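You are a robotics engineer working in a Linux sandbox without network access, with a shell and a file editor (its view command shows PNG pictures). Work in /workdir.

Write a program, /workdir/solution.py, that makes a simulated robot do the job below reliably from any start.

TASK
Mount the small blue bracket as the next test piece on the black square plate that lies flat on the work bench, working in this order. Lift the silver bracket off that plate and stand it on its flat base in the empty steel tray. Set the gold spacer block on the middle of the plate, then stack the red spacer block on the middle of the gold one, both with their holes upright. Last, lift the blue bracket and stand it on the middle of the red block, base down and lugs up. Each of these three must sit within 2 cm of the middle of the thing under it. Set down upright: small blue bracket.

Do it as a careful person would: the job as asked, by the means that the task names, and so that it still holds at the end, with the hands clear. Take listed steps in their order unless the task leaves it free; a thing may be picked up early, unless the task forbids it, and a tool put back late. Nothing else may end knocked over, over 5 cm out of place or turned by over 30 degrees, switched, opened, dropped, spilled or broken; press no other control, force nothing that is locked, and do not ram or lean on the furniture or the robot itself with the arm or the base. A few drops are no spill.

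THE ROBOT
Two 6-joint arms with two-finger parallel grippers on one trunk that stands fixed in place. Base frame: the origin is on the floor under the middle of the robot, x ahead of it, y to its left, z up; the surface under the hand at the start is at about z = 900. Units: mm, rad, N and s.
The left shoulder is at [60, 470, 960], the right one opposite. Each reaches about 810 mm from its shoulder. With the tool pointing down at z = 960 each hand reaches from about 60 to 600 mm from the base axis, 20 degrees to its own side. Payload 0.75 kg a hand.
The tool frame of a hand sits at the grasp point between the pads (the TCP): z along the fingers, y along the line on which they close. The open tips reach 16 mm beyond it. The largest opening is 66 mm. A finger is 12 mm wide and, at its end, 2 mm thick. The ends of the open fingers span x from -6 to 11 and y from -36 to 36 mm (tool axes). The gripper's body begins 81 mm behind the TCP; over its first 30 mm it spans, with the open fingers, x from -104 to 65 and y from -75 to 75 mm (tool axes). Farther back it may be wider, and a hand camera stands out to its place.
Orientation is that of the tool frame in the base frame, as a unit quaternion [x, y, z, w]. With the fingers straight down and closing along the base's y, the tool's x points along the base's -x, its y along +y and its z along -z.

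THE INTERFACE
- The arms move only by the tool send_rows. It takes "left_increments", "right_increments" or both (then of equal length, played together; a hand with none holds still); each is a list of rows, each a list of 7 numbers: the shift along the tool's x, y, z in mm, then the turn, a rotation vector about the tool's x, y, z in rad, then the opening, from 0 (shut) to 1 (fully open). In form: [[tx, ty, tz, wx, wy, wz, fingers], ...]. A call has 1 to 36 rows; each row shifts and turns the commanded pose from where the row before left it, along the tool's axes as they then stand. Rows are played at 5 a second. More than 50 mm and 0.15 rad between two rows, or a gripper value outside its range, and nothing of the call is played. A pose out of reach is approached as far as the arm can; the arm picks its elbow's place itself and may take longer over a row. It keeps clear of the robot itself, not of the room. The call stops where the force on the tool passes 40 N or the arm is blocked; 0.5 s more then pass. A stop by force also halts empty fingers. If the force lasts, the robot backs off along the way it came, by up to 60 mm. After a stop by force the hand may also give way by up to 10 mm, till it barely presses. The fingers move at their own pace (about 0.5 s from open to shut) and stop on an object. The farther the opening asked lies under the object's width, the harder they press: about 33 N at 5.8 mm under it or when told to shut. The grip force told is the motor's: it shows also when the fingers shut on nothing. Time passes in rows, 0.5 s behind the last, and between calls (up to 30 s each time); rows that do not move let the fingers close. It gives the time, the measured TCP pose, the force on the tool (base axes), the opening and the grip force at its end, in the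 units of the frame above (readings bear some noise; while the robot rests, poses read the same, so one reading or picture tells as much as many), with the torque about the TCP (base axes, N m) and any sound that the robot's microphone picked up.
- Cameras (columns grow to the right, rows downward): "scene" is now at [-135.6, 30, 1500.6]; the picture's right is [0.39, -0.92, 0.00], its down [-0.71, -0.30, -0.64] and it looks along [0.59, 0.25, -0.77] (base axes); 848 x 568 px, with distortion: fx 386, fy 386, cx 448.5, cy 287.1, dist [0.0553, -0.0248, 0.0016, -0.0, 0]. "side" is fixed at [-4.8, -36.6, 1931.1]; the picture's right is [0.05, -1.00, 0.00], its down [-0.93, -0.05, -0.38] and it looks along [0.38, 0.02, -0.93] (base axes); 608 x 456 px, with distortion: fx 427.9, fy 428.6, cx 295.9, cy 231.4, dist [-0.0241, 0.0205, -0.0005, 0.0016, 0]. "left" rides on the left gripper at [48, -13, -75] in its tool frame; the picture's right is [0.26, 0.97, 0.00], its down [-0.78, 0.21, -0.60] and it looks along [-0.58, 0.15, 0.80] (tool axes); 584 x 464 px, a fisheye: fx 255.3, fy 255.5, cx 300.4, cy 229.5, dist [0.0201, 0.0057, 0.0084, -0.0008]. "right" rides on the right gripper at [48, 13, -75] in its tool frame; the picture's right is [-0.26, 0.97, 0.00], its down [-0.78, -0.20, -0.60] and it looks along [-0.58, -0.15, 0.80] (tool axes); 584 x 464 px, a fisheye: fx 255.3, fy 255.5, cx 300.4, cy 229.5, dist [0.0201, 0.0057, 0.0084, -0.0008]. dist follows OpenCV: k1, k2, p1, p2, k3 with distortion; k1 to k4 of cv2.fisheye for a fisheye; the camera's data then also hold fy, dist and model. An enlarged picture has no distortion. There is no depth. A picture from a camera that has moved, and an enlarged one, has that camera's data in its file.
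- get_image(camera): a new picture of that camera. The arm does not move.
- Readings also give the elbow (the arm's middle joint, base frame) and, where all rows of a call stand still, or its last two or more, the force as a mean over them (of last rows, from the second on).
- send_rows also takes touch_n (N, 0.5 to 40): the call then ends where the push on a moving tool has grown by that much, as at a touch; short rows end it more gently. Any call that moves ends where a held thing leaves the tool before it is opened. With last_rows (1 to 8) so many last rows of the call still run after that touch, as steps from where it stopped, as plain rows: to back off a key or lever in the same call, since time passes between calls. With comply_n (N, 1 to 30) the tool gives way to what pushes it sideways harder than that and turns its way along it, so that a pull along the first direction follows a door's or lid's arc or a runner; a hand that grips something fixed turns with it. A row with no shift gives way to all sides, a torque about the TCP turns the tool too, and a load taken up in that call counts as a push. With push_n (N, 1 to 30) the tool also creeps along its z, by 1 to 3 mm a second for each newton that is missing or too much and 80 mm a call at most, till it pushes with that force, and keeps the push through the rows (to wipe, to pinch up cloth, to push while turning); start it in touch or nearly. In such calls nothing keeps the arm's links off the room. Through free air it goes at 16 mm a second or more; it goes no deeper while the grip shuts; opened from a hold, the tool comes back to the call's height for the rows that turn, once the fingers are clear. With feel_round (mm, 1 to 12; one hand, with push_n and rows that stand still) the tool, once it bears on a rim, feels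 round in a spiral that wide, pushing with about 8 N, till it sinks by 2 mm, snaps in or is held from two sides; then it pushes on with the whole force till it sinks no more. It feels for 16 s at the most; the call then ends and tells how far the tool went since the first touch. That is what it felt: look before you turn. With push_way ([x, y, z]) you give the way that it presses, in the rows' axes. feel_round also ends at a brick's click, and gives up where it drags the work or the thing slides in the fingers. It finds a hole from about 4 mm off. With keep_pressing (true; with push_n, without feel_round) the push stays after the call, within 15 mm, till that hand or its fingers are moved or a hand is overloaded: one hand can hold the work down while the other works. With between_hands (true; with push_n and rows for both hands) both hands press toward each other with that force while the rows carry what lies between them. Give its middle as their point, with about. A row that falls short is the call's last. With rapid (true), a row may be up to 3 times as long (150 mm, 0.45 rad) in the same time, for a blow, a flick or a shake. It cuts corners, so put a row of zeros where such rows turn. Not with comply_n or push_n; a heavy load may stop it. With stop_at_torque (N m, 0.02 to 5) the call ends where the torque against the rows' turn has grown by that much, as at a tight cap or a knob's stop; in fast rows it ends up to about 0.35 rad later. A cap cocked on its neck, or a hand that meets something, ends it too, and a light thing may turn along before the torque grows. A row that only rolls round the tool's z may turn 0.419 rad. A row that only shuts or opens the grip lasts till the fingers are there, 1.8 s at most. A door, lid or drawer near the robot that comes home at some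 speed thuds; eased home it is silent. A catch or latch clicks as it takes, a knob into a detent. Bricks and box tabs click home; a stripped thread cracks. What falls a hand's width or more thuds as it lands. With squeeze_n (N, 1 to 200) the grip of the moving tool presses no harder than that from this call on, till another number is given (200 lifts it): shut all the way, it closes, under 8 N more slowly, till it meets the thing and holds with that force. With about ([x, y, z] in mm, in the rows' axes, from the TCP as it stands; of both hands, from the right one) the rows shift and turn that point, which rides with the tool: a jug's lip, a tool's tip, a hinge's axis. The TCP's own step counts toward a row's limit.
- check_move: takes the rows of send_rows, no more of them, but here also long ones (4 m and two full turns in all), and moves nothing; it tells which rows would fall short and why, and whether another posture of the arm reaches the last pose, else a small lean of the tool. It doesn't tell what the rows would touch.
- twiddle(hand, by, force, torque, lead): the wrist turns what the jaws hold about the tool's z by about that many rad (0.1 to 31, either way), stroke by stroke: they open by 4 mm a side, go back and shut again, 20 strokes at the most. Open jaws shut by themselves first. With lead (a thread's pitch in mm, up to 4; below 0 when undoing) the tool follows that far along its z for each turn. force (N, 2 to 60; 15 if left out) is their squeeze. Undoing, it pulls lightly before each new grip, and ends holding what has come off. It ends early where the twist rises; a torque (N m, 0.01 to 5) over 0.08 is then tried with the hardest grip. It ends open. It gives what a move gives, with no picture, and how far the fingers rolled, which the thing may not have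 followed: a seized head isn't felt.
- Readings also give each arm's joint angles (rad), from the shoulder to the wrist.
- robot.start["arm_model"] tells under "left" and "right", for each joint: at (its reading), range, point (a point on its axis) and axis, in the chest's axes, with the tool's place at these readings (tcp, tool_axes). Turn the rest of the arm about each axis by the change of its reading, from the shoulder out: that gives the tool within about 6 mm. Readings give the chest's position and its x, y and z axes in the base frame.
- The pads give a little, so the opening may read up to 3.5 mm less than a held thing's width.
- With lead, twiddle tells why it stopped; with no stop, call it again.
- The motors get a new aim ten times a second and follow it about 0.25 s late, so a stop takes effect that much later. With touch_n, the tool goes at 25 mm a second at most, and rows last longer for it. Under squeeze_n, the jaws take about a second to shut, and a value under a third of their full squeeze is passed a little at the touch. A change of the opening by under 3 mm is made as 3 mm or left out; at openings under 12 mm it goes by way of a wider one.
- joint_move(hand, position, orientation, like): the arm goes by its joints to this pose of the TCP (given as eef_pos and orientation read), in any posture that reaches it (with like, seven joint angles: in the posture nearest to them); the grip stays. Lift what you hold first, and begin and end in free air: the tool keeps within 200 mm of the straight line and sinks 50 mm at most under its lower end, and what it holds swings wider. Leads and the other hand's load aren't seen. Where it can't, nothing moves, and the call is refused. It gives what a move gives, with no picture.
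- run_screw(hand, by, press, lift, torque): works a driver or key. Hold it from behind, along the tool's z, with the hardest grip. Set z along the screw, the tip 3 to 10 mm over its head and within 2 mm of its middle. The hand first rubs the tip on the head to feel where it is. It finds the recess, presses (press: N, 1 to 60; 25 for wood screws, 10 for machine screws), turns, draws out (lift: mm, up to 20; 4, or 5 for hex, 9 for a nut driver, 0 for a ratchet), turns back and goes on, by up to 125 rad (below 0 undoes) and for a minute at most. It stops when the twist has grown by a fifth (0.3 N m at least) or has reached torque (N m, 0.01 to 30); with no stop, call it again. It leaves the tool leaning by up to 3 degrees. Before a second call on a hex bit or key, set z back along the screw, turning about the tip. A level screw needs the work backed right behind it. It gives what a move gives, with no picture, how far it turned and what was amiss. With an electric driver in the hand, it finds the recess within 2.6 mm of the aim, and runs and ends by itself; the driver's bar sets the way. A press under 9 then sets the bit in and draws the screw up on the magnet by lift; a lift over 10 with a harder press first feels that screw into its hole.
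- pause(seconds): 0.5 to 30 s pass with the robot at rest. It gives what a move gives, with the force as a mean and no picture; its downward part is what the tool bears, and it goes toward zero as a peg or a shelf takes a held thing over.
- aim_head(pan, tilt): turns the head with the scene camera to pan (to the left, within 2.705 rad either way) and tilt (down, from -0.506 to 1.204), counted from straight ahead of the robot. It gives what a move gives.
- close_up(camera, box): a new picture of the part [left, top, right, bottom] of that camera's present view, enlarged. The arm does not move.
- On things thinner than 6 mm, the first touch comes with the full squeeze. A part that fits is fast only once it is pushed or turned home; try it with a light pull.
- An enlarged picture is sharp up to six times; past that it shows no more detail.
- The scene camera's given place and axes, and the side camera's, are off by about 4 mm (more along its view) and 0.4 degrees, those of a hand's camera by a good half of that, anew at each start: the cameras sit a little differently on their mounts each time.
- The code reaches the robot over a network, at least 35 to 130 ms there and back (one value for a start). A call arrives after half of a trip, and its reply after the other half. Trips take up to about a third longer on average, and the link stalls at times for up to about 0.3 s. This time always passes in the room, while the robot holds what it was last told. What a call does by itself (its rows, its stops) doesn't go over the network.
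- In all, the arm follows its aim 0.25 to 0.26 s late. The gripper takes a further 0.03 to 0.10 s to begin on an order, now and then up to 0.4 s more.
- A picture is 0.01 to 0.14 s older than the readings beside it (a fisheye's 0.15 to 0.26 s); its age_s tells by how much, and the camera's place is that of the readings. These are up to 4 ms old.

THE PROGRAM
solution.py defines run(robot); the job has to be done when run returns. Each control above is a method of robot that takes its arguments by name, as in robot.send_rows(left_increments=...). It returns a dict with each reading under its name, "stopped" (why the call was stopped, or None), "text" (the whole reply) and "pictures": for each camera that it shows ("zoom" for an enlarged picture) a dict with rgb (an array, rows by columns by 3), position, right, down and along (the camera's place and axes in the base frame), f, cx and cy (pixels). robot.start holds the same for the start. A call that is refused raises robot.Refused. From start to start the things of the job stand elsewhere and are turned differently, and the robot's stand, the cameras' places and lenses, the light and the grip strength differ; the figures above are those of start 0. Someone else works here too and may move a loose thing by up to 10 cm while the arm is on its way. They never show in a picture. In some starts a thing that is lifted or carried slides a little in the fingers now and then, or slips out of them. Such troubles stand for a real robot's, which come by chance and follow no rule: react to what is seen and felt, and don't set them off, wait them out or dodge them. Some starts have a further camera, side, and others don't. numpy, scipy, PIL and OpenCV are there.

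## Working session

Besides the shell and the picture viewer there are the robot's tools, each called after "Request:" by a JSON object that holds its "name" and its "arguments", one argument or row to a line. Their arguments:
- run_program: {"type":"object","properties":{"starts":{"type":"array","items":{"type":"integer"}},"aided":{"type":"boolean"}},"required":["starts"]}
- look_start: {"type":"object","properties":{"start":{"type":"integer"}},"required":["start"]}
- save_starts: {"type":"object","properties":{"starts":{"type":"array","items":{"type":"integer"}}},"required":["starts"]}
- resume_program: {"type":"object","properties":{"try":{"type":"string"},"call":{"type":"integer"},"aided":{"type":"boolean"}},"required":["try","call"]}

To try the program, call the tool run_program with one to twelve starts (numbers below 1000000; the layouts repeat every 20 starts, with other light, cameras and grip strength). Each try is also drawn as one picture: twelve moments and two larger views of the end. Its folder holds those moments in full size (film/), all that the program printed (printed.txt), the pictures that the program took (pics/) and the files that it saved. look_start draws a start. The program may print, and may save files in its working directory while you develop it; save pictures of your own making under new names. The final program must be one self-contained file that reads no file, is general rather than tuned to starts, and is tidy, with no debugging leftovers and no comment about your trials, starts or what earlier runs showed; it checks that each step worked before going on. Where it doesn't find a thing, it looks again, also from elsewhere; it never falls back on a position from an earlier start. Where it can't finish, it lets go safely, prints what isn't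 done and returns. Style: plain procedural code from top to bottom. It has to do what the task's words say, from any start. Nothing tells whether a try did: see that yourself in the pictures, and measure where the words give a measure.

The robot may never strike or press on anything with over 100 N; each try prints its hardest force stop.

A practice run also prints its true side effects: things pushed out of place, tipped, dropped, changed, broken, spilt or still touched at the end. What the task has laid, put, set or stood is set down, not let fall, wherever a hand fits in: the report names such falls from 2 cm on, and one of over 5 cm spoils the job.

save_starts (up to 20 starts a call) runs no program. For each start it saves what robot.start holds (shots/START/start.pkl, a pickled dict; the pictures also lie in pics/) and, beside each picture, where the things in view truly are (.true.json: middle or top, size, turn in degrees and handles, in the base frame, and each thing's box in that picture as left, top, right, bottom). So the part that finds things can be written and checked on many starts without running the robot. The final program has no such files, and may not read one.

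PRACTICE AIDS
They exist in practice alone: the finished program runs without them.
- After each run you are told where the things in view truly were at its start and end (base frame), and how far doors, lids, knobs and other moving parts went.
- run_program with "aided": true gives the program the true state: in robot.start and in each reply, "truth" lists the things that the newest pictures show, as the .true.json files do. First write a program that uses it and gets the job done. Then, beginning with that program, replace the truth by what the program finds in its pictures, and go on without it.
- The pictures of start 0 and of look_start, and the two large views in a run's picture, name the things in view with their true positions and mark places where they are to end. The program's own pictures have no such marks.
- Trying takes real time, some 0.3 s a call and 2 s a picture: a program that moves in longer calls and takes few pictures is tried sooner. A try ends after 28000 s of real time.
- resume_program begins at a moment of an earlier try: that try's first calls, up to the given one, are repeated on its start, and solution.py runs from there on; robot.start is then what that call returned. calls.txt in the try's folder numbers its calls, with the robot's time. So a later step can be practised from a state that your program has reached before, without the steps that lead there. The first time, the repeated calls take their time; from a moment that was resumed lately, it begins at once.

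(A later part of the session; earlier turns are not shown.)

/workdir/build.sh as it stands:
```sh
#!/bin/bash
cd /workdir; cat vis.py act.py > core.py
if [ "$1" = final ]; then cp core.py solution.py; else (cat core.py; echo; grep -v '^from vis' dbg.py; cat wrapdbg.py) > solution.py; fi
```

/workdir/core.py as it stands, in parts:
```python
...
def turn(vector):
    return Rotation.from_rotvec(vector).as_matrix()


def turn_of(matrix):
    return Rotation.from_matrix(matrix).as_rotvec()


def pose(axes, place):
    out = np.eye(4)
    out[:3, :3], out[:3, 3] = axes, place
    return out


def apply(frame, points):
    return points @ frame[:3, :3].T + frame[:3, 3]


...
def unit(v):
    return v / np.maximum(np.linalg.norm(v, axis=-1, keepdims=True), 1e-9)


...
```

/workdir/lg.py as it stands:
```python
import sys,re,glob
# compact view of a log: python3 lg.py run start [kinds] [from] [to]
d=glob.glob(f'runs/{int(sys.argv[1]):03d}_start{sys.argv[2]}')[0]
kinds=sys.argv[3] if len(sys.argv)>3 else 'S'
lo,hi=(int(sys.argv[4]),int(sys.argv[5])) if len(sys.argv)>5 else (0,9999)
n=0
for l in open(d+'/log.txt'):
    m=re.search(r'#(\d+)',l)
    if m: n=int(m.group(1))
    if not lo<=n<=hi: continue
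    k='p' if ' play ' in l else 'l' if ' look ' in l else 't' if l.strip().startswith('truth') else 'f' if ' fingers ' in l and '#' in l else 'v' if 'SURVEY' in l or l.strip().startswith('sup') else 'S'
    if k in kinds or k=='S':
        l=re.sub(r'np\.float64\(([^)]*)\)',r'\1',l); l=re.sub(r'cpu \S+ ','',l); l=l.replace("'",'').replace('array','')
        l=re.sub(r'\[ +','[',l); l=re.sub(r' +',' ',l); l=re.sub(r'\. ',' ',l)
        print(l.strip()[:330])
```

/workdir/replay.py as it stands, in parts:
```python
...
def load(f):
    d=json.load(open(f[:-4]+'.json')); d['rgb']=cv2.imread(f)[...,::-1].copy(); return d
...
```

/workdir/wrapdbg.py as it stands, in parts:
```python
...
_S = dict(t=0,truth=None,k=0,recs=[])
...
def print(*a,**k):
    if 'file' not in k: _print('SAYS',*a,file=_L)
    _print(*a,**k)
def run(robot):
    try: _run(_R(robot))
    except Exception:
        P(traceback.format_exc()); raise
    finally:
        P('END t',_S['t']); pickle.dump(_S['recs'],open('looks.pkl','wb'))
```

```bash
cd /workdir && for s in 6 7; do python3 lg.py 8 $s S | cut -c1-200; grep -n "SAYS" runs/008_start$s/log.txt | cut -c1-20; done; grep -B7 -A7 "left the tool" runs/008_start6/log.txt | cut -c1-330 | head -24
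```

```text
PLAN silver->tray {hand: left, width: 28.0, opening: 54.0, cost: 6.9, under: None, spot: ([280., -12., 900.]), heading: -1.6} pick [419.3 80.2 932.3 -89.7 15 0 ]
PLAN silver->tray {hand: right, width: 28.0, opening: 54.0, cost: 0.3, under: tray, spot: ([342.8, -162.9, 904 ]), heading: 0.9} pick [283.9 -14.1 927.3 91 15 -0 ]
PLAN gold->plate {hand: left, width: 40.0, opening: 66.0, cost: 0.3, under: plate, spot: ([418.8, 80.9, 905 ]), heading: -0.9} pick [298.7 69.2 923.3 -87.9 15 0 ]
PLAN red->gold {hand: left, width: 40.0, opening: 66.0, cost: 0.7, under: gold, spot: ([419.8, 80.3, 930 ]), heading: -0.9} pick [327.8 181.8 923.3 -5.6 15 -0 ]
SAYS Setback: the red block is not where it was seen.
PLAN red->gold {hand: left, width: 40.0, opening: 66.0, cost: 1.1, under: gold, spot: ([419.8, 80.3, 930 ]), heading: -0.9} pick [348.3 93.6 923.3 5.7 15 0 ]
PLAN blue->red {hand: left, width: 28.0, opening: 54.0, cost: 0.6, under: red, spot: ([418.7, 79.1, 955 ]), heading: -0.9} pick [395 243 927.3 0.6 15 0 ]
!! stopped in row 5 (left hand): the held thing left the tool; the commanded pose is now the measured one [stopped in row 5 (left hand): the held thing left the tool; the commanded pose is now the mea
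SAYS Setback: the left arm was stopped: stopped in row 5 (left hand): the held thing left the tool; the commanded pose is now the measured one.
PLAN blue->red {hand: left, width: 28.0, opening: 54.0, cost: 0.4, under: red, spot: ([418.7, 79.1, 955 ]), heading: -0.9} pick [406.3 200 927.3 -13.3 15 0 ]
SAYS Done: the silver bracket stands in the tray, and the blue one on the stack.
END t 228.4
118:SAYS Setback: th
176:SAYS Setback: th
215:SAYS Done: the s
PLAN silver->tray {hand: right, width: 28.0, opening: 54.0, cost: 0.8, under: tray, spot: ([362.8, -335.8, 904 ]), heading: 0.3} pick [411.5 -143.1 932.3 89.7 15 0 ]
PLAN gold->plate {hand: right, width: 40.0, opening: 66.0, cost: 0.7, under: plate, spot: ([412.3, -143.3, 905 ]), heading: 0.7} pick [278.5 -178.4 922.7 92.9 10 -0 ]
PLAN red->gold {hand: right, width: 40.0, opening: 66.0, cost: 4.0, under: gold, spot: ([412.1, -142.1, 930 ]), heading: 0.7} pick [359.6 94.2 924.4 47 30 0 ]
PLAN blue->red {hand: right, width: 28.0, opening: 54.0, cost: 5.6, under: red, spot: ([411.5, -142.4, 955 ]), heading: 0.7} pick [428.7 7.9 928.1 -0.2 25 -0 ]
SAYS Setback: the red block is not where it was seen.
PLAN blue->None {hand: right, opening: 50.0, cost: 0.7, under: None, spot: ([376., 12., 900.]), heading: 1.0} pick [428.3 8.8 927.8 0.1 23.9 -0 ]
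PLAN blue->red {hand: right, width: 28.0, opening: 54.0, cost: 0.5, under: red, spot: ([414.5, -147.7, 955 ]), heading: 0.7} pick [377.7 11 927.8 60.2 20 -0 ]
SAYS Done: the silver bracket stands in the tray, and the blue one on the stack.
END t 202.3
124:SAYS Setback: th
186:SAYS Done: the s
 #185 look blue -> {'bl': 0.75} cpu 0.3 err [-5.   0.4 -0. ] [ 1.  -1.5 -3.4] mount -0.7 {'pl': '0.86/26', 'go': '0.78/14'} 
  #186 t183 play l n1 goal [394.8 243.  927.3  -0.4  15.    0. ] miss [ 0.9 -0.  -1.7 -0.3 -0.2  0.4] lead [-0.9  1.5 -7.1] F [ 1.8 -1.3  6.5] w 53.8
 #187 look blue -> {'bl': 0.76} cpu 0.3 err [-4.7  0.   0.1] [ 0.8 -1.6 -3.5] mount -0.7 {'pl': '0.89/14'} 
  #188 fingers 0 -> 27.7 tool [396.2 242.7 925.2  -0.7  15.    0.2]
   truth [('plain ', [348.0, -171.0, 923.0], -131.0, 0), ('spacer', [421.0, 72.0, 917.0], -50.0, 0), ('black ', [421.0, 72.0, 902.0], -90.0, 0), ('spacer', [420.0, 72.0, 942.0], -141.0, 0), ('small ', [396.0, 235.0, 919.0], 0.0, 0), ('steel ', [345.0, -171.0, 911.0], 59.0, 0)]
  #189 t186 play l n1 goal [396.2 242.7 953.   -0.7  15.    0.2] miss [ -2.6   2.2 -16.4  -0.2  -1.9   1.8] lead [ 1.2 -0.9  9.9] F [ -0.5  -0.4 -10.9] w 27.7
  #190 t187 play l n1 goal [396.2 242.7 953.   -0.7  15.    0.2] miss [-1.3  0.9 -0.   0.1 -0.3  0.1] lead [ 2.5 -1.8  9.9] F [ 2.6 -3.3 -6.8] w 27.1
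   !! stopped in row 5 (left hand): the held thing left the tool; the commanded pose is now the measured one ['stopped in row 5 (left hand): the held thing left the tool; the commanded pose is now the measured one']
SAYS Setback: the left arm was stopped: stopped in row 5 (left hand): the held thing left the tool; the commanded pose is now the measured one.
  #192 t190 play l n1 goal [ 406.   160.5 1035.6  -26.4   17.1   -1.3] miss [-0.2  0.5 -9.6  0.1 -0.9  0.4] lead [ 0.2 -0.5  9.6] F [-3.6  2.3 -8.4] w 0.0
  #193 t192 play l n1 goal [ 406.   160.5 1060.   -26.4   17.1   -1.3] miss [ 1.3 -1.1 -1.1 -0.3 -0.5  0.2] lead [-1.1  0.6 10.7] F [-2.   3.5 -9. ] w 0.0
  #194 t195 play l n1 goal [ 300.1  470.  1129.9    0.    -0.     0. ] miss [ 0.4  2.   4.7  0.3  0.7 -1.4] lead [-1.5 -1.4  6. ] F [ 1.9 -1.3 -7.1] w 0.0
   sup {'red': 0.82, 'gold': 0.79, 'plate': 0.94, 'tray': 0.47, 'silver': 0.65, 'blue': 0.77} dz {'red': 0, 'gold': 0, 'plate': 0, 'tray': 0, 'silver': 0, 'blue': -1}
#203 t196 SURVEY cpu 1.3 {'tray': ([342, -164, 911], 58, 0), 'plate': ([420, 80, 902], 0, 0), 'gold': ([420, 80, 918], 39, 0), 'red': ([419, 79, 942], -50, 0), 'silver': ([348, -164, 923], 49, 0), 'blue': ([406, 200, 919], 166, 0)} missing []
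   truth [('plain ', [348.0, -171.0, 923.0], -131.0, 0), ('spacer', [421.0, 72.0, 917.0], -50.0, 0), ('black ', [421.0, 72.0, 902.0], -90.0, 0), ('spacer', [420.0, 72.0, 942.0], -141.0, 0), ('small ', [407.0, 192.0, 919.0], -14.0, 0), ('steel ', [345.0, -171.0, 911.0], 59.0, 0)]
PLAN blue->red cpu 0.2 {'hand': 'left', 'width': np.float64(28.0), 'opening': np.float64(54.0), 'cost': np.float64(0.4), 'under': 'red', 'spot': array([418.7,  79.1, 955. ]), 'heading': np.float64(-0.9)} pick [406.3 200.  927.3 -13.3  15.    0. ]
```

```bash
cd /workdir && grep -B5 -A4 "SAYS Setback: the red" runs/008_start7/log.txt | cut -c1-360;  grep -B5 -A4 "SAYS Setback: the red" runs/008_start6/log.txt | cut -c1-360
```

```text
  #129 fingers 0 -> 27.5 tool [428.1   7.7 927.8  -0.3  24.5   0.1]
   truth [('plain ', [369.0, -341.0, 923.0], -160.0, 0), ('spacer', [422.0, -145.0, 917.0], 40.0, 0), ('black ', [420.0, -146.0, 902.0], -90.0, 0), ('spacer', [420.0, -145.0, 942.0], -50.0, 0), ('small ', [438.0, 5.0, 919.0], 0.0, 0), ('steel ', [372.0, -340.0, 911.0], -166.0, 0)]
  #130 t131 play r n1 goal [428.1   7.7 955.6  -0.3  24.5   0.1] miss [ 0.4 -0.3 -5.1  0.4 -0.1 -0.5] lead [ 1.4 -1.  -1.3] F [-17.  -26.9  -7.3] w 27.5
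  #131 t134 play r n7 goal [ 404.1 -149.2 1004.8   40.    24.5    0. ] miss [  2.3   3.6 -12.9  -0.2  -1.2   0.4] lead [-0.9 -4.5 11.6] F [13.6 13.4  1.4] w 27.5
 #132 look red -> {'pl': 0.88, 're': 0.29} cpu 0.5 err [-10.8   5.    0.6] [ 0.6 -0.3 -2.8] mount 3.5 {'tr': '0.48/10', 'go': '0.53/20', 'bl': '0.68/125'} grip [2.6 0.  8.4] up 23.9 -0.0 bottom 963.8
SAYS Setback: the red block is not where it was seen.
  #133 t135 play r n1 goal [ 405.9 -148.5  999.    39.9   23.4    0.4] miss [-2.2 -3.4 -3.2  0.2 -0.5  0. ] lead [ 1.3 -1.  14.8] F [-2.4  0.3 -9.8] w 27.5
  #134 t137 play r n7 goal [428.1   7.7 955.9  -0.3  24.5   0.1] miss [ 3.8 -2.8 16.4  0.1  1.6 -0.6] lead [-2.6  2.  -1.6] F [-17.1 -27.7  -8.2] w 27.5
   sup {'gold': 0.44, 'plate': 0.65} dz {'gold': 0, 'plate': 0}
#149 t138 SURVEY cpu 4.4 {'plate': ([412, -143, 902], 90, 0), 'tray': ([366, -337, 911], 14, 0), 'gold': ([413, -143, 918], -49, 0), 'red': ([412, -142, 943], 40, 0), 'blue': ([429, 9, 919], 0, 0), 'silver': ([362, -338, 923], 20, 0)} missing ['red', 'tray', 'silver']
 #124 look red -> {'re': 0.84, 'bl': 0.62} cpu 0.4 err [-4.2 -2.3  0. ] [ 0.9 -1.7 -3.1] mount -0.6 {'tr': '0.67/13', 'pl': '0.88/34', 'go': '0.54/10'} 
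  #125 t126 play l n1 goal [311.6 183.4 983.2  -5.6  15.    0. ] miss [ 0.6 -4.2  4.4 -0.2  0.9 -0.7] lead [ 1.9  1.1 -6.9] F [-0.1 -1.6  7.5] w 66.0
 #126 look red -> {'re': 0.83, 'bl': 0.65} cpu 0.3 err [-3.7 -2.6 -0.3] [ 0.9 -1.7 -3.2] mount -0.6 {'tr': '0.52/7', 'pl': '0.80/32', 'go': '0.62/19'} 
  #127 t128 play l n1 goal [316.8 182.9 963.9  -5.6  15.    0. ] miss [ 0.1 -0.6 -0.8 -0.  -0.1  0.3] lead [ 1.8  1.7 -6.1] F [-0.9 -1.1  7. ] w 66.0
 #128 look red -> {'re': 0.01, 'bl': 0.63} cpu 0.3 err [-3.7 -2.6 -0.3] [ 0.9 -1.7 -3.2] mount -0.6 {'pl': '0.89/23', 'go': '0.63/12'} 
SAYS Setback: the red block is not where it was seen.
  #129 t129 play l n1 goal [316.9 182.3 998.   -5.7  14.9   0.3] miss [ -0.1   1.8 -16.   -0.3  -1.3   1.7] lead [ 1.9 -0.1  9.9] F [-2.9  1.9 -7.9] w 66.0
  #130 t130 play l n1 goal [316.9 182.3 998.   -5.7  14.9   0.3] miss [ 0.8  0.8 -4.7  0.1 -0.4  0.3] lead [ 1.1 -1.  14.6] F [ 2.  -1.3 -7.2] w 66.0
  #131 t132 play l n1 goal [ 316.9  182.3 1060.    -5.7   14.9    0.3] miss [ 2.  -0.5  0.8  0.4  0.1 -0.2] lead [-0.9 -0.5 13.8] F [ 0.7 -0.5 -8.6] w 66.0
  #132 t135 play l n1 goal [ 300.1  470.  1129.9    0.    -0.     0. ] miss [-2.8  0.3 11.8 -0.1  0.4 -2. ] lead [ 2.  -0.8  2. ] F [ -4.3  -2.2 -10.5] w 66.0
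```

```bash
cd /workdir && python3 - <<'E'
s=open('wrapdbg.py').read()
s=s.replace("""                extra=[""","""                _S.setdefault('moves',[]).append(dict(n=s.n,hand=h,rows=kw[h+'_increments'],**{k:v for k,v in r.items() if k not in('pictures','truth')}))
                extra=[""")
s=s.replace("pickle.dump(_S['recs'],open('looks.pkl','wb'))","pickle.dump(_S['recs'],open('looks.pkl','wb')); pickle.dump(dict(start={k:v for k,v in robot.start.items() if k!='pictures'},moves=_S.get('moves')),open('moves.pkl','wb'))")
open('wrapdbg.py','w').write(s)
E
./build.sh; python3 - <<'E'
import pickle,numpy as np
s=pickle.load(open('/workdir/shots/0/start.pkl','rb'))
for k,v in s['arm_model']['left'].items(): print(k,v)
print([k for k in s])
E
```

```text
at [0.00244, -0.122, 0.0, 1.47952, -0.00227, 1.79402, 0.00279]
range [[-3.05433, 3.05433], [-1.81514, 1.22173], [0.0, 0.0], [0.03491, 3.10669], [-3.05433, 3.05433], [-1.8326, 2.19911], [-3.05433, 3.05433]]
point [[60.0, 470.0, -48.1], [60.0, 470.0, 0.0], [60.0, 470.0, 0.0], [82.6, 469.9, 305.0], [278.1, 469.5, 347.4], [375.8, 469.3, 368.5], [374.7, 469.5, 263.8]]
axis [[0.0, 0.0, -1.0], [0.0024, 1.0, 0.0], [0.0, 0.0, 0.0], [0.0024, 1.0, 0.0], [-0.9773, 0.0023, -0.2117], [0.0019, 1.0, 0.0023], [0.01, -0.0023, 0.9999]]
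slides [False, False, False, False, False, False, False]
tcp [373.9, 469.7, 168.8]
tool_axes [[-1.0, -0.0017, 0.0092], [-0.0017, 1.0, 0.0023], [-0.0092, 0.0023, -1.0]]
['stopped', 'text', 't', 'left_eef_pos', 'left_orientation', 'left_force', 'left_torque', 'left_gripper_width', 'left_grip_force', 'left_joint angles', 'left_elbow', 'right_eef_pos', 'right_orientation', 'right_force', 'right_torque', 'right_gripper_width', 'right_grip_force', 'right_joint angles', 'right_elbow', 'chest position', 'chest axes', 'head pan, tilt', 'pictures', 'arm_model']
```

Request:
{"name": "run_program", "arguments": {
  "starts": [10,11,12,13],
  "aided": true
}}

```text
start 10: the program ran to its end; ended at 222 s after 219 calls; force stops 1, the hardest at 40 N; side effects: none; picture: runs/009_start10/film.png
truly, at the start (base frame, mm): plain bracket middle [420.0, -120.0, 924.0], turned -90.0 degrees; parts tray top [432.0, -323.0, 903.0], turned 19.0 degrees; spacer block middle [285.0, -182.0, 912.0], turned 88.0 degrees; black test plate middle [420.0, -120.0, 902.0], turned -90.0 degrees; spacer block middle [321.0, 21.0, 912.0], turned 122.0 degrees; small blue bracket middle [408.0, 133.0, 919.0], turned 0.0 degrees; steel parts tray middle [432.0, -323.0, 911.0], turned 19.0 degrees; hose offcut middle [515.0, -80.0, 905.0], turned -90.0 degrees; pusher middle [575.0, 163.0, 921.0], slid to 0.0 (shut 0.0, open 112.0)
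truly, at the end (base frame, mm): plain bracket middle [432.0, -322.0, 923.0], turned -160.0 degrees; parts tray top [432.0, -323.0, 903.0], turned 19.0 degrees; spacer block middle [422.0, -119.0, 917.0], turned 40.0 degrees; black test plate middle [420.0, -120.0, 902.0], turned -90.0 degrees; spacer block middle [421.0, -120.0, 942.0], turned 130.0 degrees; small blue bracket middle [423.0, -119.0, 974.0], turned -140.0 degrees; steel parts tray middle [432.0, -323.0, 911.0], turned 19.0 degrees; spanner middle [522.0, -530.0, 904.0], turned -93.0 degrees; hex key middle [512.0, -690.0, 902.0], turned -87.0 degrees; lift platen middle [685.0, -409.0, 1181.0], slid to 100.0 (shut 0.0, open 100.0); air start button middle [666.0, -498.0, 938.0], slid to -0.0 (shut 0.0, open 3.0); air vent button middle [666.0, -538.0, 938.0], slid to -0.0 (shut 0.0, open 3.0)
truly, parts that move: pusher slides from 0 (shut) to 112 (open) mm: 0 at the start, 0 to 0 on the way, 0 at the end; lift platen slides from 0 (shut) to 100 (open) mm: 100 at the start, 100 to 100 on the way, 100 at the end; air start button slides from 0 (shut) to 3 (open) mm: -0 at the start, -0 to -0 on the way, -0 at the end; air vent button slides from 0 (shut) to 3 (open) mm: -0 at the start, -0 to -0 on the way, -0 at the end; clamp jaw slides from 0 (shut) to 58 (open) mm: 0 at the start, 0 to 0 on the way, 0 at the end
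Setback: the left arm was stopped: stopped in row 2 (left hand): the force on the tool passed its limit at 40 N (the readings are from after the stop); the commanded pose is now the measured one.
Done: the silver bracket stands in the tray, and the blue one on the stack.

start 11: the program ran to its end; ended at 156 s after 169 calls; force stops 0; side effects: none; picture: runs/009_start11/film.png
truly, at the start (base frame, mm): plain bracket middle [470.0, -29.0, 924.0], turned -90.0 degrees; parts tray top [407.0, -231.0, 903.0], turned 27.0 degrees; spacer block middle [358.0, 33.0, 912.0], turned 88.0 degrees; black test plate middle [470.0, -29.0, 902.0], turned -90.0 degrees; spacer block middle [415.0, 188.0, 912.0], turned -179.0 degrees; small blue bracket middle [500.0, 176.0, 919.0], turned 0.0 degrees; hex key middle [562.0, -599.0, 902.0], turned -87.0 degrees; spanner middle [572.0, -439.0, 904.0], turned -93.0 degrees; hose offcut middle [565.0, 11.0, 905.0], turned -90.0 degrees; pusher middle [625.0, 113.0, 921.0], slid to 0.0 (shut 0.0, open 112.0); air vent button middle [716.0, -588.0, 938.0], slid to -0.0 (shut 0.0, open 3.0); air start button middle [716.0, -548.0, 938.0], slid to -0.0 (shut 0.0, open 3.0); steel parts tray middle [407.0, -231.0, 911.0], turned 27.0 degrees
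truly, at the end (base frame, mm): plain bracket middle [416.0, -227.0, 923.0], turned -150.0 degrees; parts tray top [407.0, -231.0, 903.0], turned 27.0 degrees; spacer block middle [473.0, -27.0, 917.0], turned 50.0 degrees; black test plate middle [470.0, -29.0, 902.0], turned -90.0 degrees; spacer block middle [472.0, -28.0, 942.0], turned 130.0 degrees; small blue bracket middle [472.0, -30.0, 974.0], turned -50.0 degrees; steel parts tray middle [407.0, -231.0, 911.0], turned 27.0 degrees; spanner middle [572.0, -439.0, 904.0], turned -93.0 degrees; hex key middle [562.0, -599.0, 902.0], turned -87.0 degrees; lift platen middle [735.0, -459.0, 1181.0], slid to 100.0 (shut 0.0, open 100.0)
truly, parts that move: pusher slides from 0 (shut) to 112 (open) mm: 0 at the start, 0 to 0 on the way, 0 at the end; air vent button slides from 0 (shut) to 3 (open) mm: -0 at the start, -0 to -0 on the way, -0 at the end; air start button slides from 0 (shut) to 3 (open) mm: -0 at the start, -0 to -0 on the way, -0 at the end; lift platen slides from 0 (shut) to 100 (open) mm: 100 at the start, 100 to 100 on the way, 100 at the end; clamp jaw slides from 0 (shut) to 58 (open) mm: 0 at the start, 0 to 0 on the way, 0 at the end; lift speed knob turns from 0 (shut) to 180 (open) degrees: 90 at the start, 90 to 90 on the way, 90 at the end
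Setback: the gold block is not where it was seen.
Done: the silver bracket stands in the tray, and the blue one on the stack.

start 12: the program ran to its end; ended at 143 s after 152 calls; force stops 0; side effects: none; picture: runs/009_start12/film.png
truly, at the start (base frame, mm): plain bracket middle [470.0, 99.0, 924.0], turned -90.0 degrees; parts tray top [428.0, -109.0, 903.0], turned 110.0 degrees; spacer block middle [357.0, 159.0, 912.0], turned 38.0 degrees; black test plate middle [470.0, 99.0, 902.0], turned -90.0 degrees; spacer block middle [392.0, 231.0, 912.0], turned 110.0 degrees; small blue bracket middle [483.0, 192.0, 919.0], turned 0.0 degrees; hose offcut middle [565.0, 139.0, 905.0], turned -90.0 degrees; hex key middle [562.0, -471.0, 902.0], turned -87.0 degrees; pusher middle [625.0, 163.0, 921.0], slid to 0.0 (shut 0.0, open 112.0); spanner middle [572.0, -311.0, 904.0], turned -93.0 degrees; steel parts tray middle [428.0, -109.0, 911.0], turned 110.0 degrees; lift platen middle [735.0, -409.0, 1181.0], slid to 100.0 (shut 0.0, open 100.0)
truly, at the end (base frame, mm): plain bracket middle [415.0, -67.0, 923.0], turned -59.0 degrees; parts tray top [428.0, -109.0, 903.0], turned 110.0 degrees; spacer block middle [469.0, 102.0, 917.0], turned -39.0 degrees; black test plate middle [470.0, 98.0, 902.0], turned -90.0 degrees; spacer block middle [471.0, 98.0, 942.0], turned 140.0 degrees; small blue bracket middle [471.0, 97.0, 974.0], turned -40.0 degrees; hex key middle [562.0, -471.0, 902.0], turned -87.0 degrees; spanner middle [572.0, -311.0, 904.0], turned -93.0 degrees; lift platen middle [735.0, -409.0, 1181.0], slid to 100.0 (shut 0.0, open 100.0)
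truly, parts that move: pusher slides from 0 (shut) to 112 (open) mm: 0 at the start, 0 to 0 on the way, 0 at the end; lift platen slides from 0 (shut) to 100 (open) mm: 100 at the start, 100 to 100 on the way, 100 at the end; clamp jaw slides from 0 (shut) to 58 (open) mm: 0 at the start, 0 to 0 on the way, 0 at the end
Done: the silver bracket stands in the tray, and the blue one on the stack.

start 13: the program ran to its end; ended at 176 s after 197 calls; force stops 0; side effects: none; picture: runs/009_start13/film.png
truly, at the start (base frame, mm): plain bracket middle [420.0, -196.0, 924.0], turned -90.0 degrees; parts tray top [438.0, -400.0, 903.0], turned -23.0 degrees; spacer block middle [305.0, -227.0, 912.0], turned 35.0 degrees; black test plate middle [420.0, -196.0, 902.0], turned -90.0 degrees; spacer block middle [399.0, 46.0, 912.0], turned 50.0 degrees; small blue bracket middle [424.0, -21.0, 919.0], turned 0.0 degrees; steel parts tray middle [438.0, -400.0, 911.0], turned -23.0 degrees; hose offcut middle [515.0, -156.0, 905.0], turned -90.0 degrees; lift platen middle [685.0, -459.0, 1181.0], slid to 100.0 (shut 0.0, open 100.0); pusher middle [575.0, 113.0, 921.0], slid to 0.0 (shut 0.0, open 112.0)
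truly, at the end (base frame, mm): plain bracket middle [442.0, -399.0, 923.0], turned -170.0 degrees; parts tray top [438.0, -400.0, 903.0], turned -23.0 degrees; spacer block middle [423.0, -195.0, 917.0], turned 39.0 degrees; black test plate middle [420.0, -196.0, 902.0], turned -90.0 degrees; spacer block middle [425.0, -193.0, 942.0], turned 40.0 degrees; small blue bracket middle [427.0, -191.0, 974.0], turned 39.0 degrees; steel parts tray middle [438.0, -400.0, 911.0], turned -23.0 degrees; spanner middle [522.0, -606.0, 904.0], turned -93.0 degrees; lift platen middle [685.0, -459.0, 1181.0], slid to 100.0 (shut 0.0, open 100.0); air start button middle [666.0, -548.0, 938.0], slid to -0.0 (shut 0.0, open 3.0); air vent button middle [666.0, -588.0, 938.0], slid to -0.0 (shut 0.0, open 3.0); hex key middle [512.0, -766.0, 902.0], turned -87.0 degrees; hose offcut middle [515.0, -156.0, 905.0], turned -90.0 degrees
truly, parts that move: lift platen slides from 0 (shut) to 100 (open) mm: 100 at the start, 100 to 100 on the way, 100 at the end; pusher slides from 0 (shut) to 112 (open) mm: 0 at the start, 0 to 0 on the way, 0 at the end; air start button slides from 0 (shut) to 3 (open) mm: -0 at the start, -0 to -0 on the way, -0 at the end; air vent button slides from 0 (shut) to 3 (open) mm: -0 at the start, -0 to -0 on the way, -0 at the end; clamp jaw slides from 0 (shut) to 58 (open) mm: 0 at the start, 0 to 0 on the way, 0 at the end
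Done: the silver bracket stands in the tray, and the blue one on the stack.
```

```bash
cd /workdir && grep -B6 -A3 "SAYS Setback" runs/009_start10/log.txt | cut -c1-250; cat > an6.py <<'E'
import pickle,numpy as np,glob,sys
from core import *
np.set_printoptions(precision=2,suppress=True,linewidth=200)
J6=[0,1,3,4,5,6]
def fk(model,q):
    T=np.eye(4); pts=[];axs=[]
    for j in J6:
        p=apply(T,np.array(model['point'][j])); a=T[:3,:3]@unit(np.array(model['axis'][j])); pts.append(p); axs.append(a)
        R=turn(a*(q[j]-model['at'][j])); T=pose(R,p-R@p)@T
    tool=T@pose(Rotation.from_matrix(np.array(model['tool_axes']).T).as_matrix(),model['tcp'])
    J=np.vstack([np.cross(axs,tool[:3,3]-np.array(pts)).T,np.array(axs).T])
    return tool,J
def data(folder):
    d=pickle.load(open(folder+'/moves.pkl','rb')); st=d['start']; out=[]
    rd=lambda r,h: pose(Rotation.from_quat(r[h+'_orientation']).as_matrix(),r[h+'_eef_pos'])
    cmd={h:rd(st,h) for h in('left','right')}; qp={h:np.array(st[h+'_joint angles']) for h in cmd}
    for m in d['moves']:
        h=m['hand']
        for r in m['rows']: cmd[h]=cmd[h]@pose(turn(r[3:6]),r[:3])
        read=rd(m,h)
        if m['stopped']: cmd[h]=read
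        q=np.array(m[h+'_joint angles']); tool,J=fk(st['arm_model'][h],q)
        e=np.r_[cmd[h][:3,3]-read[:3,3],turn_of(cmd[h][:3,:3]@read[:3,:3].T)]
        lead=np.linalg.solve(J,e); tau=J.T@np.r_[np.array(m[h+'_force'])/1000,m[h+'_torque']]
        out.append(dict(n=m['n'],h=h,q=q[J6],dq=(q-qp[h])[J6],lead=lead,tau=tau,fkerr=np.linalg.norm(tool[:3,3]+st['chest position']-read[:3,3]),stop=bool(m['stopped']),w=m[h+'_gripper_width'],J=J,e=e,rows=len(m['rows']),text=m['text'],read=read,F=np.array(m[h+'_force'])))
        qp[h]=q
    return out
if __name__=='__main__':
    from PIL import Image
    W=300;img=np.full((W*5,W*6,3),255,np.uint8)
    for i,(f,h) in enumerate([(10,'right'),(10,'left'),(11,'right'),(12,'left'),(13,'right')]):
        D=[x for x in data(f'runs/009_start{f}') if x['h']==h and not x['stop']]
        print(f,h,len(D),'fk err',np.max([x['fkerr'] for x in D]))
        L=np.array([x['lead'] for x in D]);T=np.array([x['tau'] for x in D]);dq=np.array([x['dq'] for x in D])
        for j in range(6):
            k,c=np.polyfit(T[:,j],L[:,j]*1000,1); res=(L[:,j]*1000-k*T[:,j]-c).std()
            up=dq[:,j]>.004; dn=dq[:,j]<-.004
            print(f"  j{j} mrad/Nm {k:.1f} c {c:.1f} res {res:.1f} | lead+ {np.median(L[up,j])*1000:.1f}±{L[up,j].std()*1000:.1f} lead- {np.median(L[dn,j])*1000:.1f}±{L[dn,j].std()*1000:.1f} tau+ {np.median(T[up,j]):.2f} tau- {np.median(T[dn,j]):.2f}")
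            sc=W/2/np.abs(T[:,j]).max()*.9
            for t,l,d in zip(T[:,j],L[:,j],dq[:,j]): cv2.circle(img,(int(j*W+W/2+t*sc),int(i*W+W/2-l*2500)),2,(0,0,255) if d>.004 else (255,0,0) if d<-.004 else (0,0,0),-1)
            cv2.rectangle(img,(j*W,i*W),(j*W+W,i*W+W),(0,0,0),1); cv2.line(img,(j*W,i*W+W//2),(j*W+W,i*W+W//2),(200,200,200),1)
    cv2.imwrite('v/a.png',img)
E
python3 an6.py
```

```text
  #141 t147 play l n1 goal [304.    7.3 924.3 -90.1   8.8   0.3] miss [ 0.  -0.9  6.3 -0.   0.5  0.3] lead [ 1.8 -2.8 -9.1] F [-10.   18.4   5. ] w 27.7
  #142 t148 play l n1 goal [304.    7.3 924.3 -90.2   9.2   0.6] miss [ 1.9 -4.1  6.4 -0.1  1.   0.3] lead [  0.1   1.3 -15.5] F [ 5.1 -7.9 18.5] w 27.7
  #143 t149 play l n1 goal [304.    7.3 924.3 -90.3  10.2   0.9] miss [ 1.7 -3.9  6.6 -0.1  1.2  0.6] lead [ -1.4   5.2 -22.1] F [  8.9 -14.9  21.7] w 27.7
  #144 t150 play l n1 goal [304.    7.3 924.3 -90.4  11.4   1.5] miss [ 1.4 -3.7  6.7 -0.2  1.   0.5] lead [ -2.7   9.  -28.8] F [  8.8 -17.8  23.3] w 27.7
  #145 t151 play l n1 goal [304.    7.3 924.3 -90.5  12.4   2. ] miss [ 1.1 -3.3  6.7 -0.1  1.   0.5] lead [ -3.6  12.3 -35.6] F [ 10.  -21.8  26.9] w 27.7
   !! stopped in row 2 (left hand): the force on the tool passed its limit at 40 N (the readings are from after the stop); the commanded pose is now the measured one ['stops so far: 1, the hardest at 40 N', 'stopped in row 2 (left hand): the force on
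SAYS Setback: the left arm was stopped: stopped in row 2 (left hand): the force on the tool passed its limit at 40 N (the readings are from after the stop); the commanded pose is now the measured one.
   !! None ['stops so far: 1, the hardest at 40 N']
  #147 t153 play l n1 goal [305.3   4.7 956.4 -90.9  14.3   2.9] miss [ -0.6   1.6 -13.3   0.1  -1.4  -0.8] lead [ 0.7 -1.6 13.3] F [-3.4  5.9 -9. ] w 27.7
   !! None ['stops so far: 1, the hardest at 40 N']
10 right 85 fk err 1.1982986091968875
  j0 mrad/Nm 1.9 c 3.8 res 5.9 | lead+ 3.6±3.6 lead- 3.3±10.9 tau+ -0.36 tau- 0.32
  j1 mrad/Nm -4.4 c 0.0 res 12.1 | lead+ 9.4±3.8 lead- -23.9±8.8 tau+ -1.38 tau- 3.20
  j2 mrad/Nm -1.6 c -0.3 res 5.6 | lead+ 4.3±7.2 lead- -9.3±5.6 tau+ -2.83 tau- 4.16
  j3 mrad/Nm -7.2 c -6.6 res 6.4 | lead+ -4.7±7.4 lead- -6.8±6.3 tau+ 0.00 tau- 0.12
  j4 mrad/Nm -0.4 c -2.3 res 5.9 | lead+ 1.5±4.9 lead- -5.7±4.8 tau+ 0.36 tau- 0.20
  j5 mrad/Nm 36.3 c 5.4 res 5.7 | lead+ 4.2±5.1 lead- 4.2±7.2 tau+ 0.01 tau- -0.01
10 left 34 fk err 1.0746143355800917
  j0 mrad/Nm 0.2 c 1.0 res 5.2 | lead+ 3.1±2.1 lead- 0.0±9.9 tau+ -0.40 tau- 0.29
  j1 mrad/Nm -2.7 c 1.0 res 13.7 | lead+ 12.2±1.6 lead- -10.9±24.8 tau+ 0.96 tau- 1.22
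  j2 mrad/Nm -1.8 c 2.8 res 5.9 | lead+ 10.8±14.6 lead- -5.2±6.0 tau+ -3.10 tau- 5.35
  j3 mrad/Nm -9.3 c -1.2 res 5.0 | lead+ 0.0±5.1 lead- -2.8±5.7 tau+ -0.10 tau- -0.07
  j4 mrad/Nm 0.3 c -4.2 res 5.6 | lead+ -0.9±3.5 lead- -7.3±5.6 tau+ 2.08 tau- -0.55
  j5 mrad/Nm 103.9 c -1.3 res 5.7 | lead+ 1.2±5.8 lead- -2.0±5.9 tau+ -0.00 tau- 0.00
11 right 46 fk err 1.049603202951963
  j0 mrad/Nm 0.2 c -6.0 res 3.0 | lead+ -4.4±1.6 lead- -10.1±2.9 tau+ -0.23 tau- 0.22
  j1 mrad/Nm -3.1 c -5.1 res 11.9 | lead+ 0.7±4.2 lead- -27.2±13.6 tau+ -0.45 tau- 2.02
  j2 mrad/Nm -1.8 c -6.7 res 4.6 | lead+ -1.6±7.1 lead- -15.7±6.0 tau+ -2.88 tau- 5.08
  j3 mrad/Nm -0.5 c 23.8 res 6.7 | lead+ 24.1±5.9 lead- 19.4±6.0 tau+ 0.06 tau- -0.12
  j4 mrad/Nm 0.4 c 2.2 res 5.1 | lead+ 6.9±3.9 lead- -0.9±4.8 tau+ 1.14 tau- 1.00
  j5 mrad/Nm -32.6 c -11.7 res 8.4 | lead+ -6.6±5.1 lead- -11.6±5.4 tau+ 0.01 tau- -0.03
12 left 80 fk err 1.1828655221978295
  j0 mrad/Nm -0.7 c 0.3 res 3.1 | lead+ 1.9±2.0 lead- -2.2±6.0 tau+ -0.54 tau- 0.24
  j1 mrad/Nm -2.8 c -4.3 res 11.7 | lead+ 5.2±3.9 lead- -26.0±12.7 tau+ -1.43 tau- 3.47
  j2 mrad/Nm -1.4 c 5.8 res 6.4 | lead+ 11.1±6.5 lead- -3.3±7.9 tau+ -3.19 tau- 5.47
  j3 mrad/Nm 0.4 c -0.2 res 4.5 | lead+ 1.1±5.3 lead- -0.7±4.6 tau+ 0.01 tau- -0.05
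  j4 mrad/Nm -0.1 c -6.3 res 7.0 | lead+ -1.8±6.5 lead- -10.9±4.2 tau+ 1.23 tau- -0.54
  j5 mrad/Nm 4.9 c -0.6 res 4.1 | lead+ 1.6±5.0 lead- -1.9±4.7 tau+ -0.01 tau- 0.02
13 right 85 fk err 1.1429358844995987
  j0 mrad/Nm -1.1 c -0.7 res 3.2 | lead+ 0.5±2.1 lead- -1.4±4.2 tau+ -0.35 tau- 0.25
  j1 mrad/Nm -4.5 c -6.7 res 11.9 | lead+ 5.7±5.8 lead- -27.3±6.9 tau+ -1.82 tau- 2.98
  j2 mrad/Nm -1.5 c 3.8 res 7.3 | lead+ 6.4±8.9 lead- -3.6±6.7 tau+ -2.15 tau- 2.69
  j3 mrad/Nm -6.7 c -1.9 res 5.7 | lead+ 0.6±6.0 lead- -1.1±4.5 tau+ -0.02 tau- -0.00
  j4 mrad/Nm -0.3 c -4.0 res 5.6 | lead+ -1.1±4.0 lead- -6.7±5.2 tau+ -0.19 tau- -0.17
  j5 mrad/Nm -10.8 c -0.3 res 4.7 | lead+ 0.7±3.9 lead- 0.1±5.3 tau+ 0.03 tau- -0.01
```

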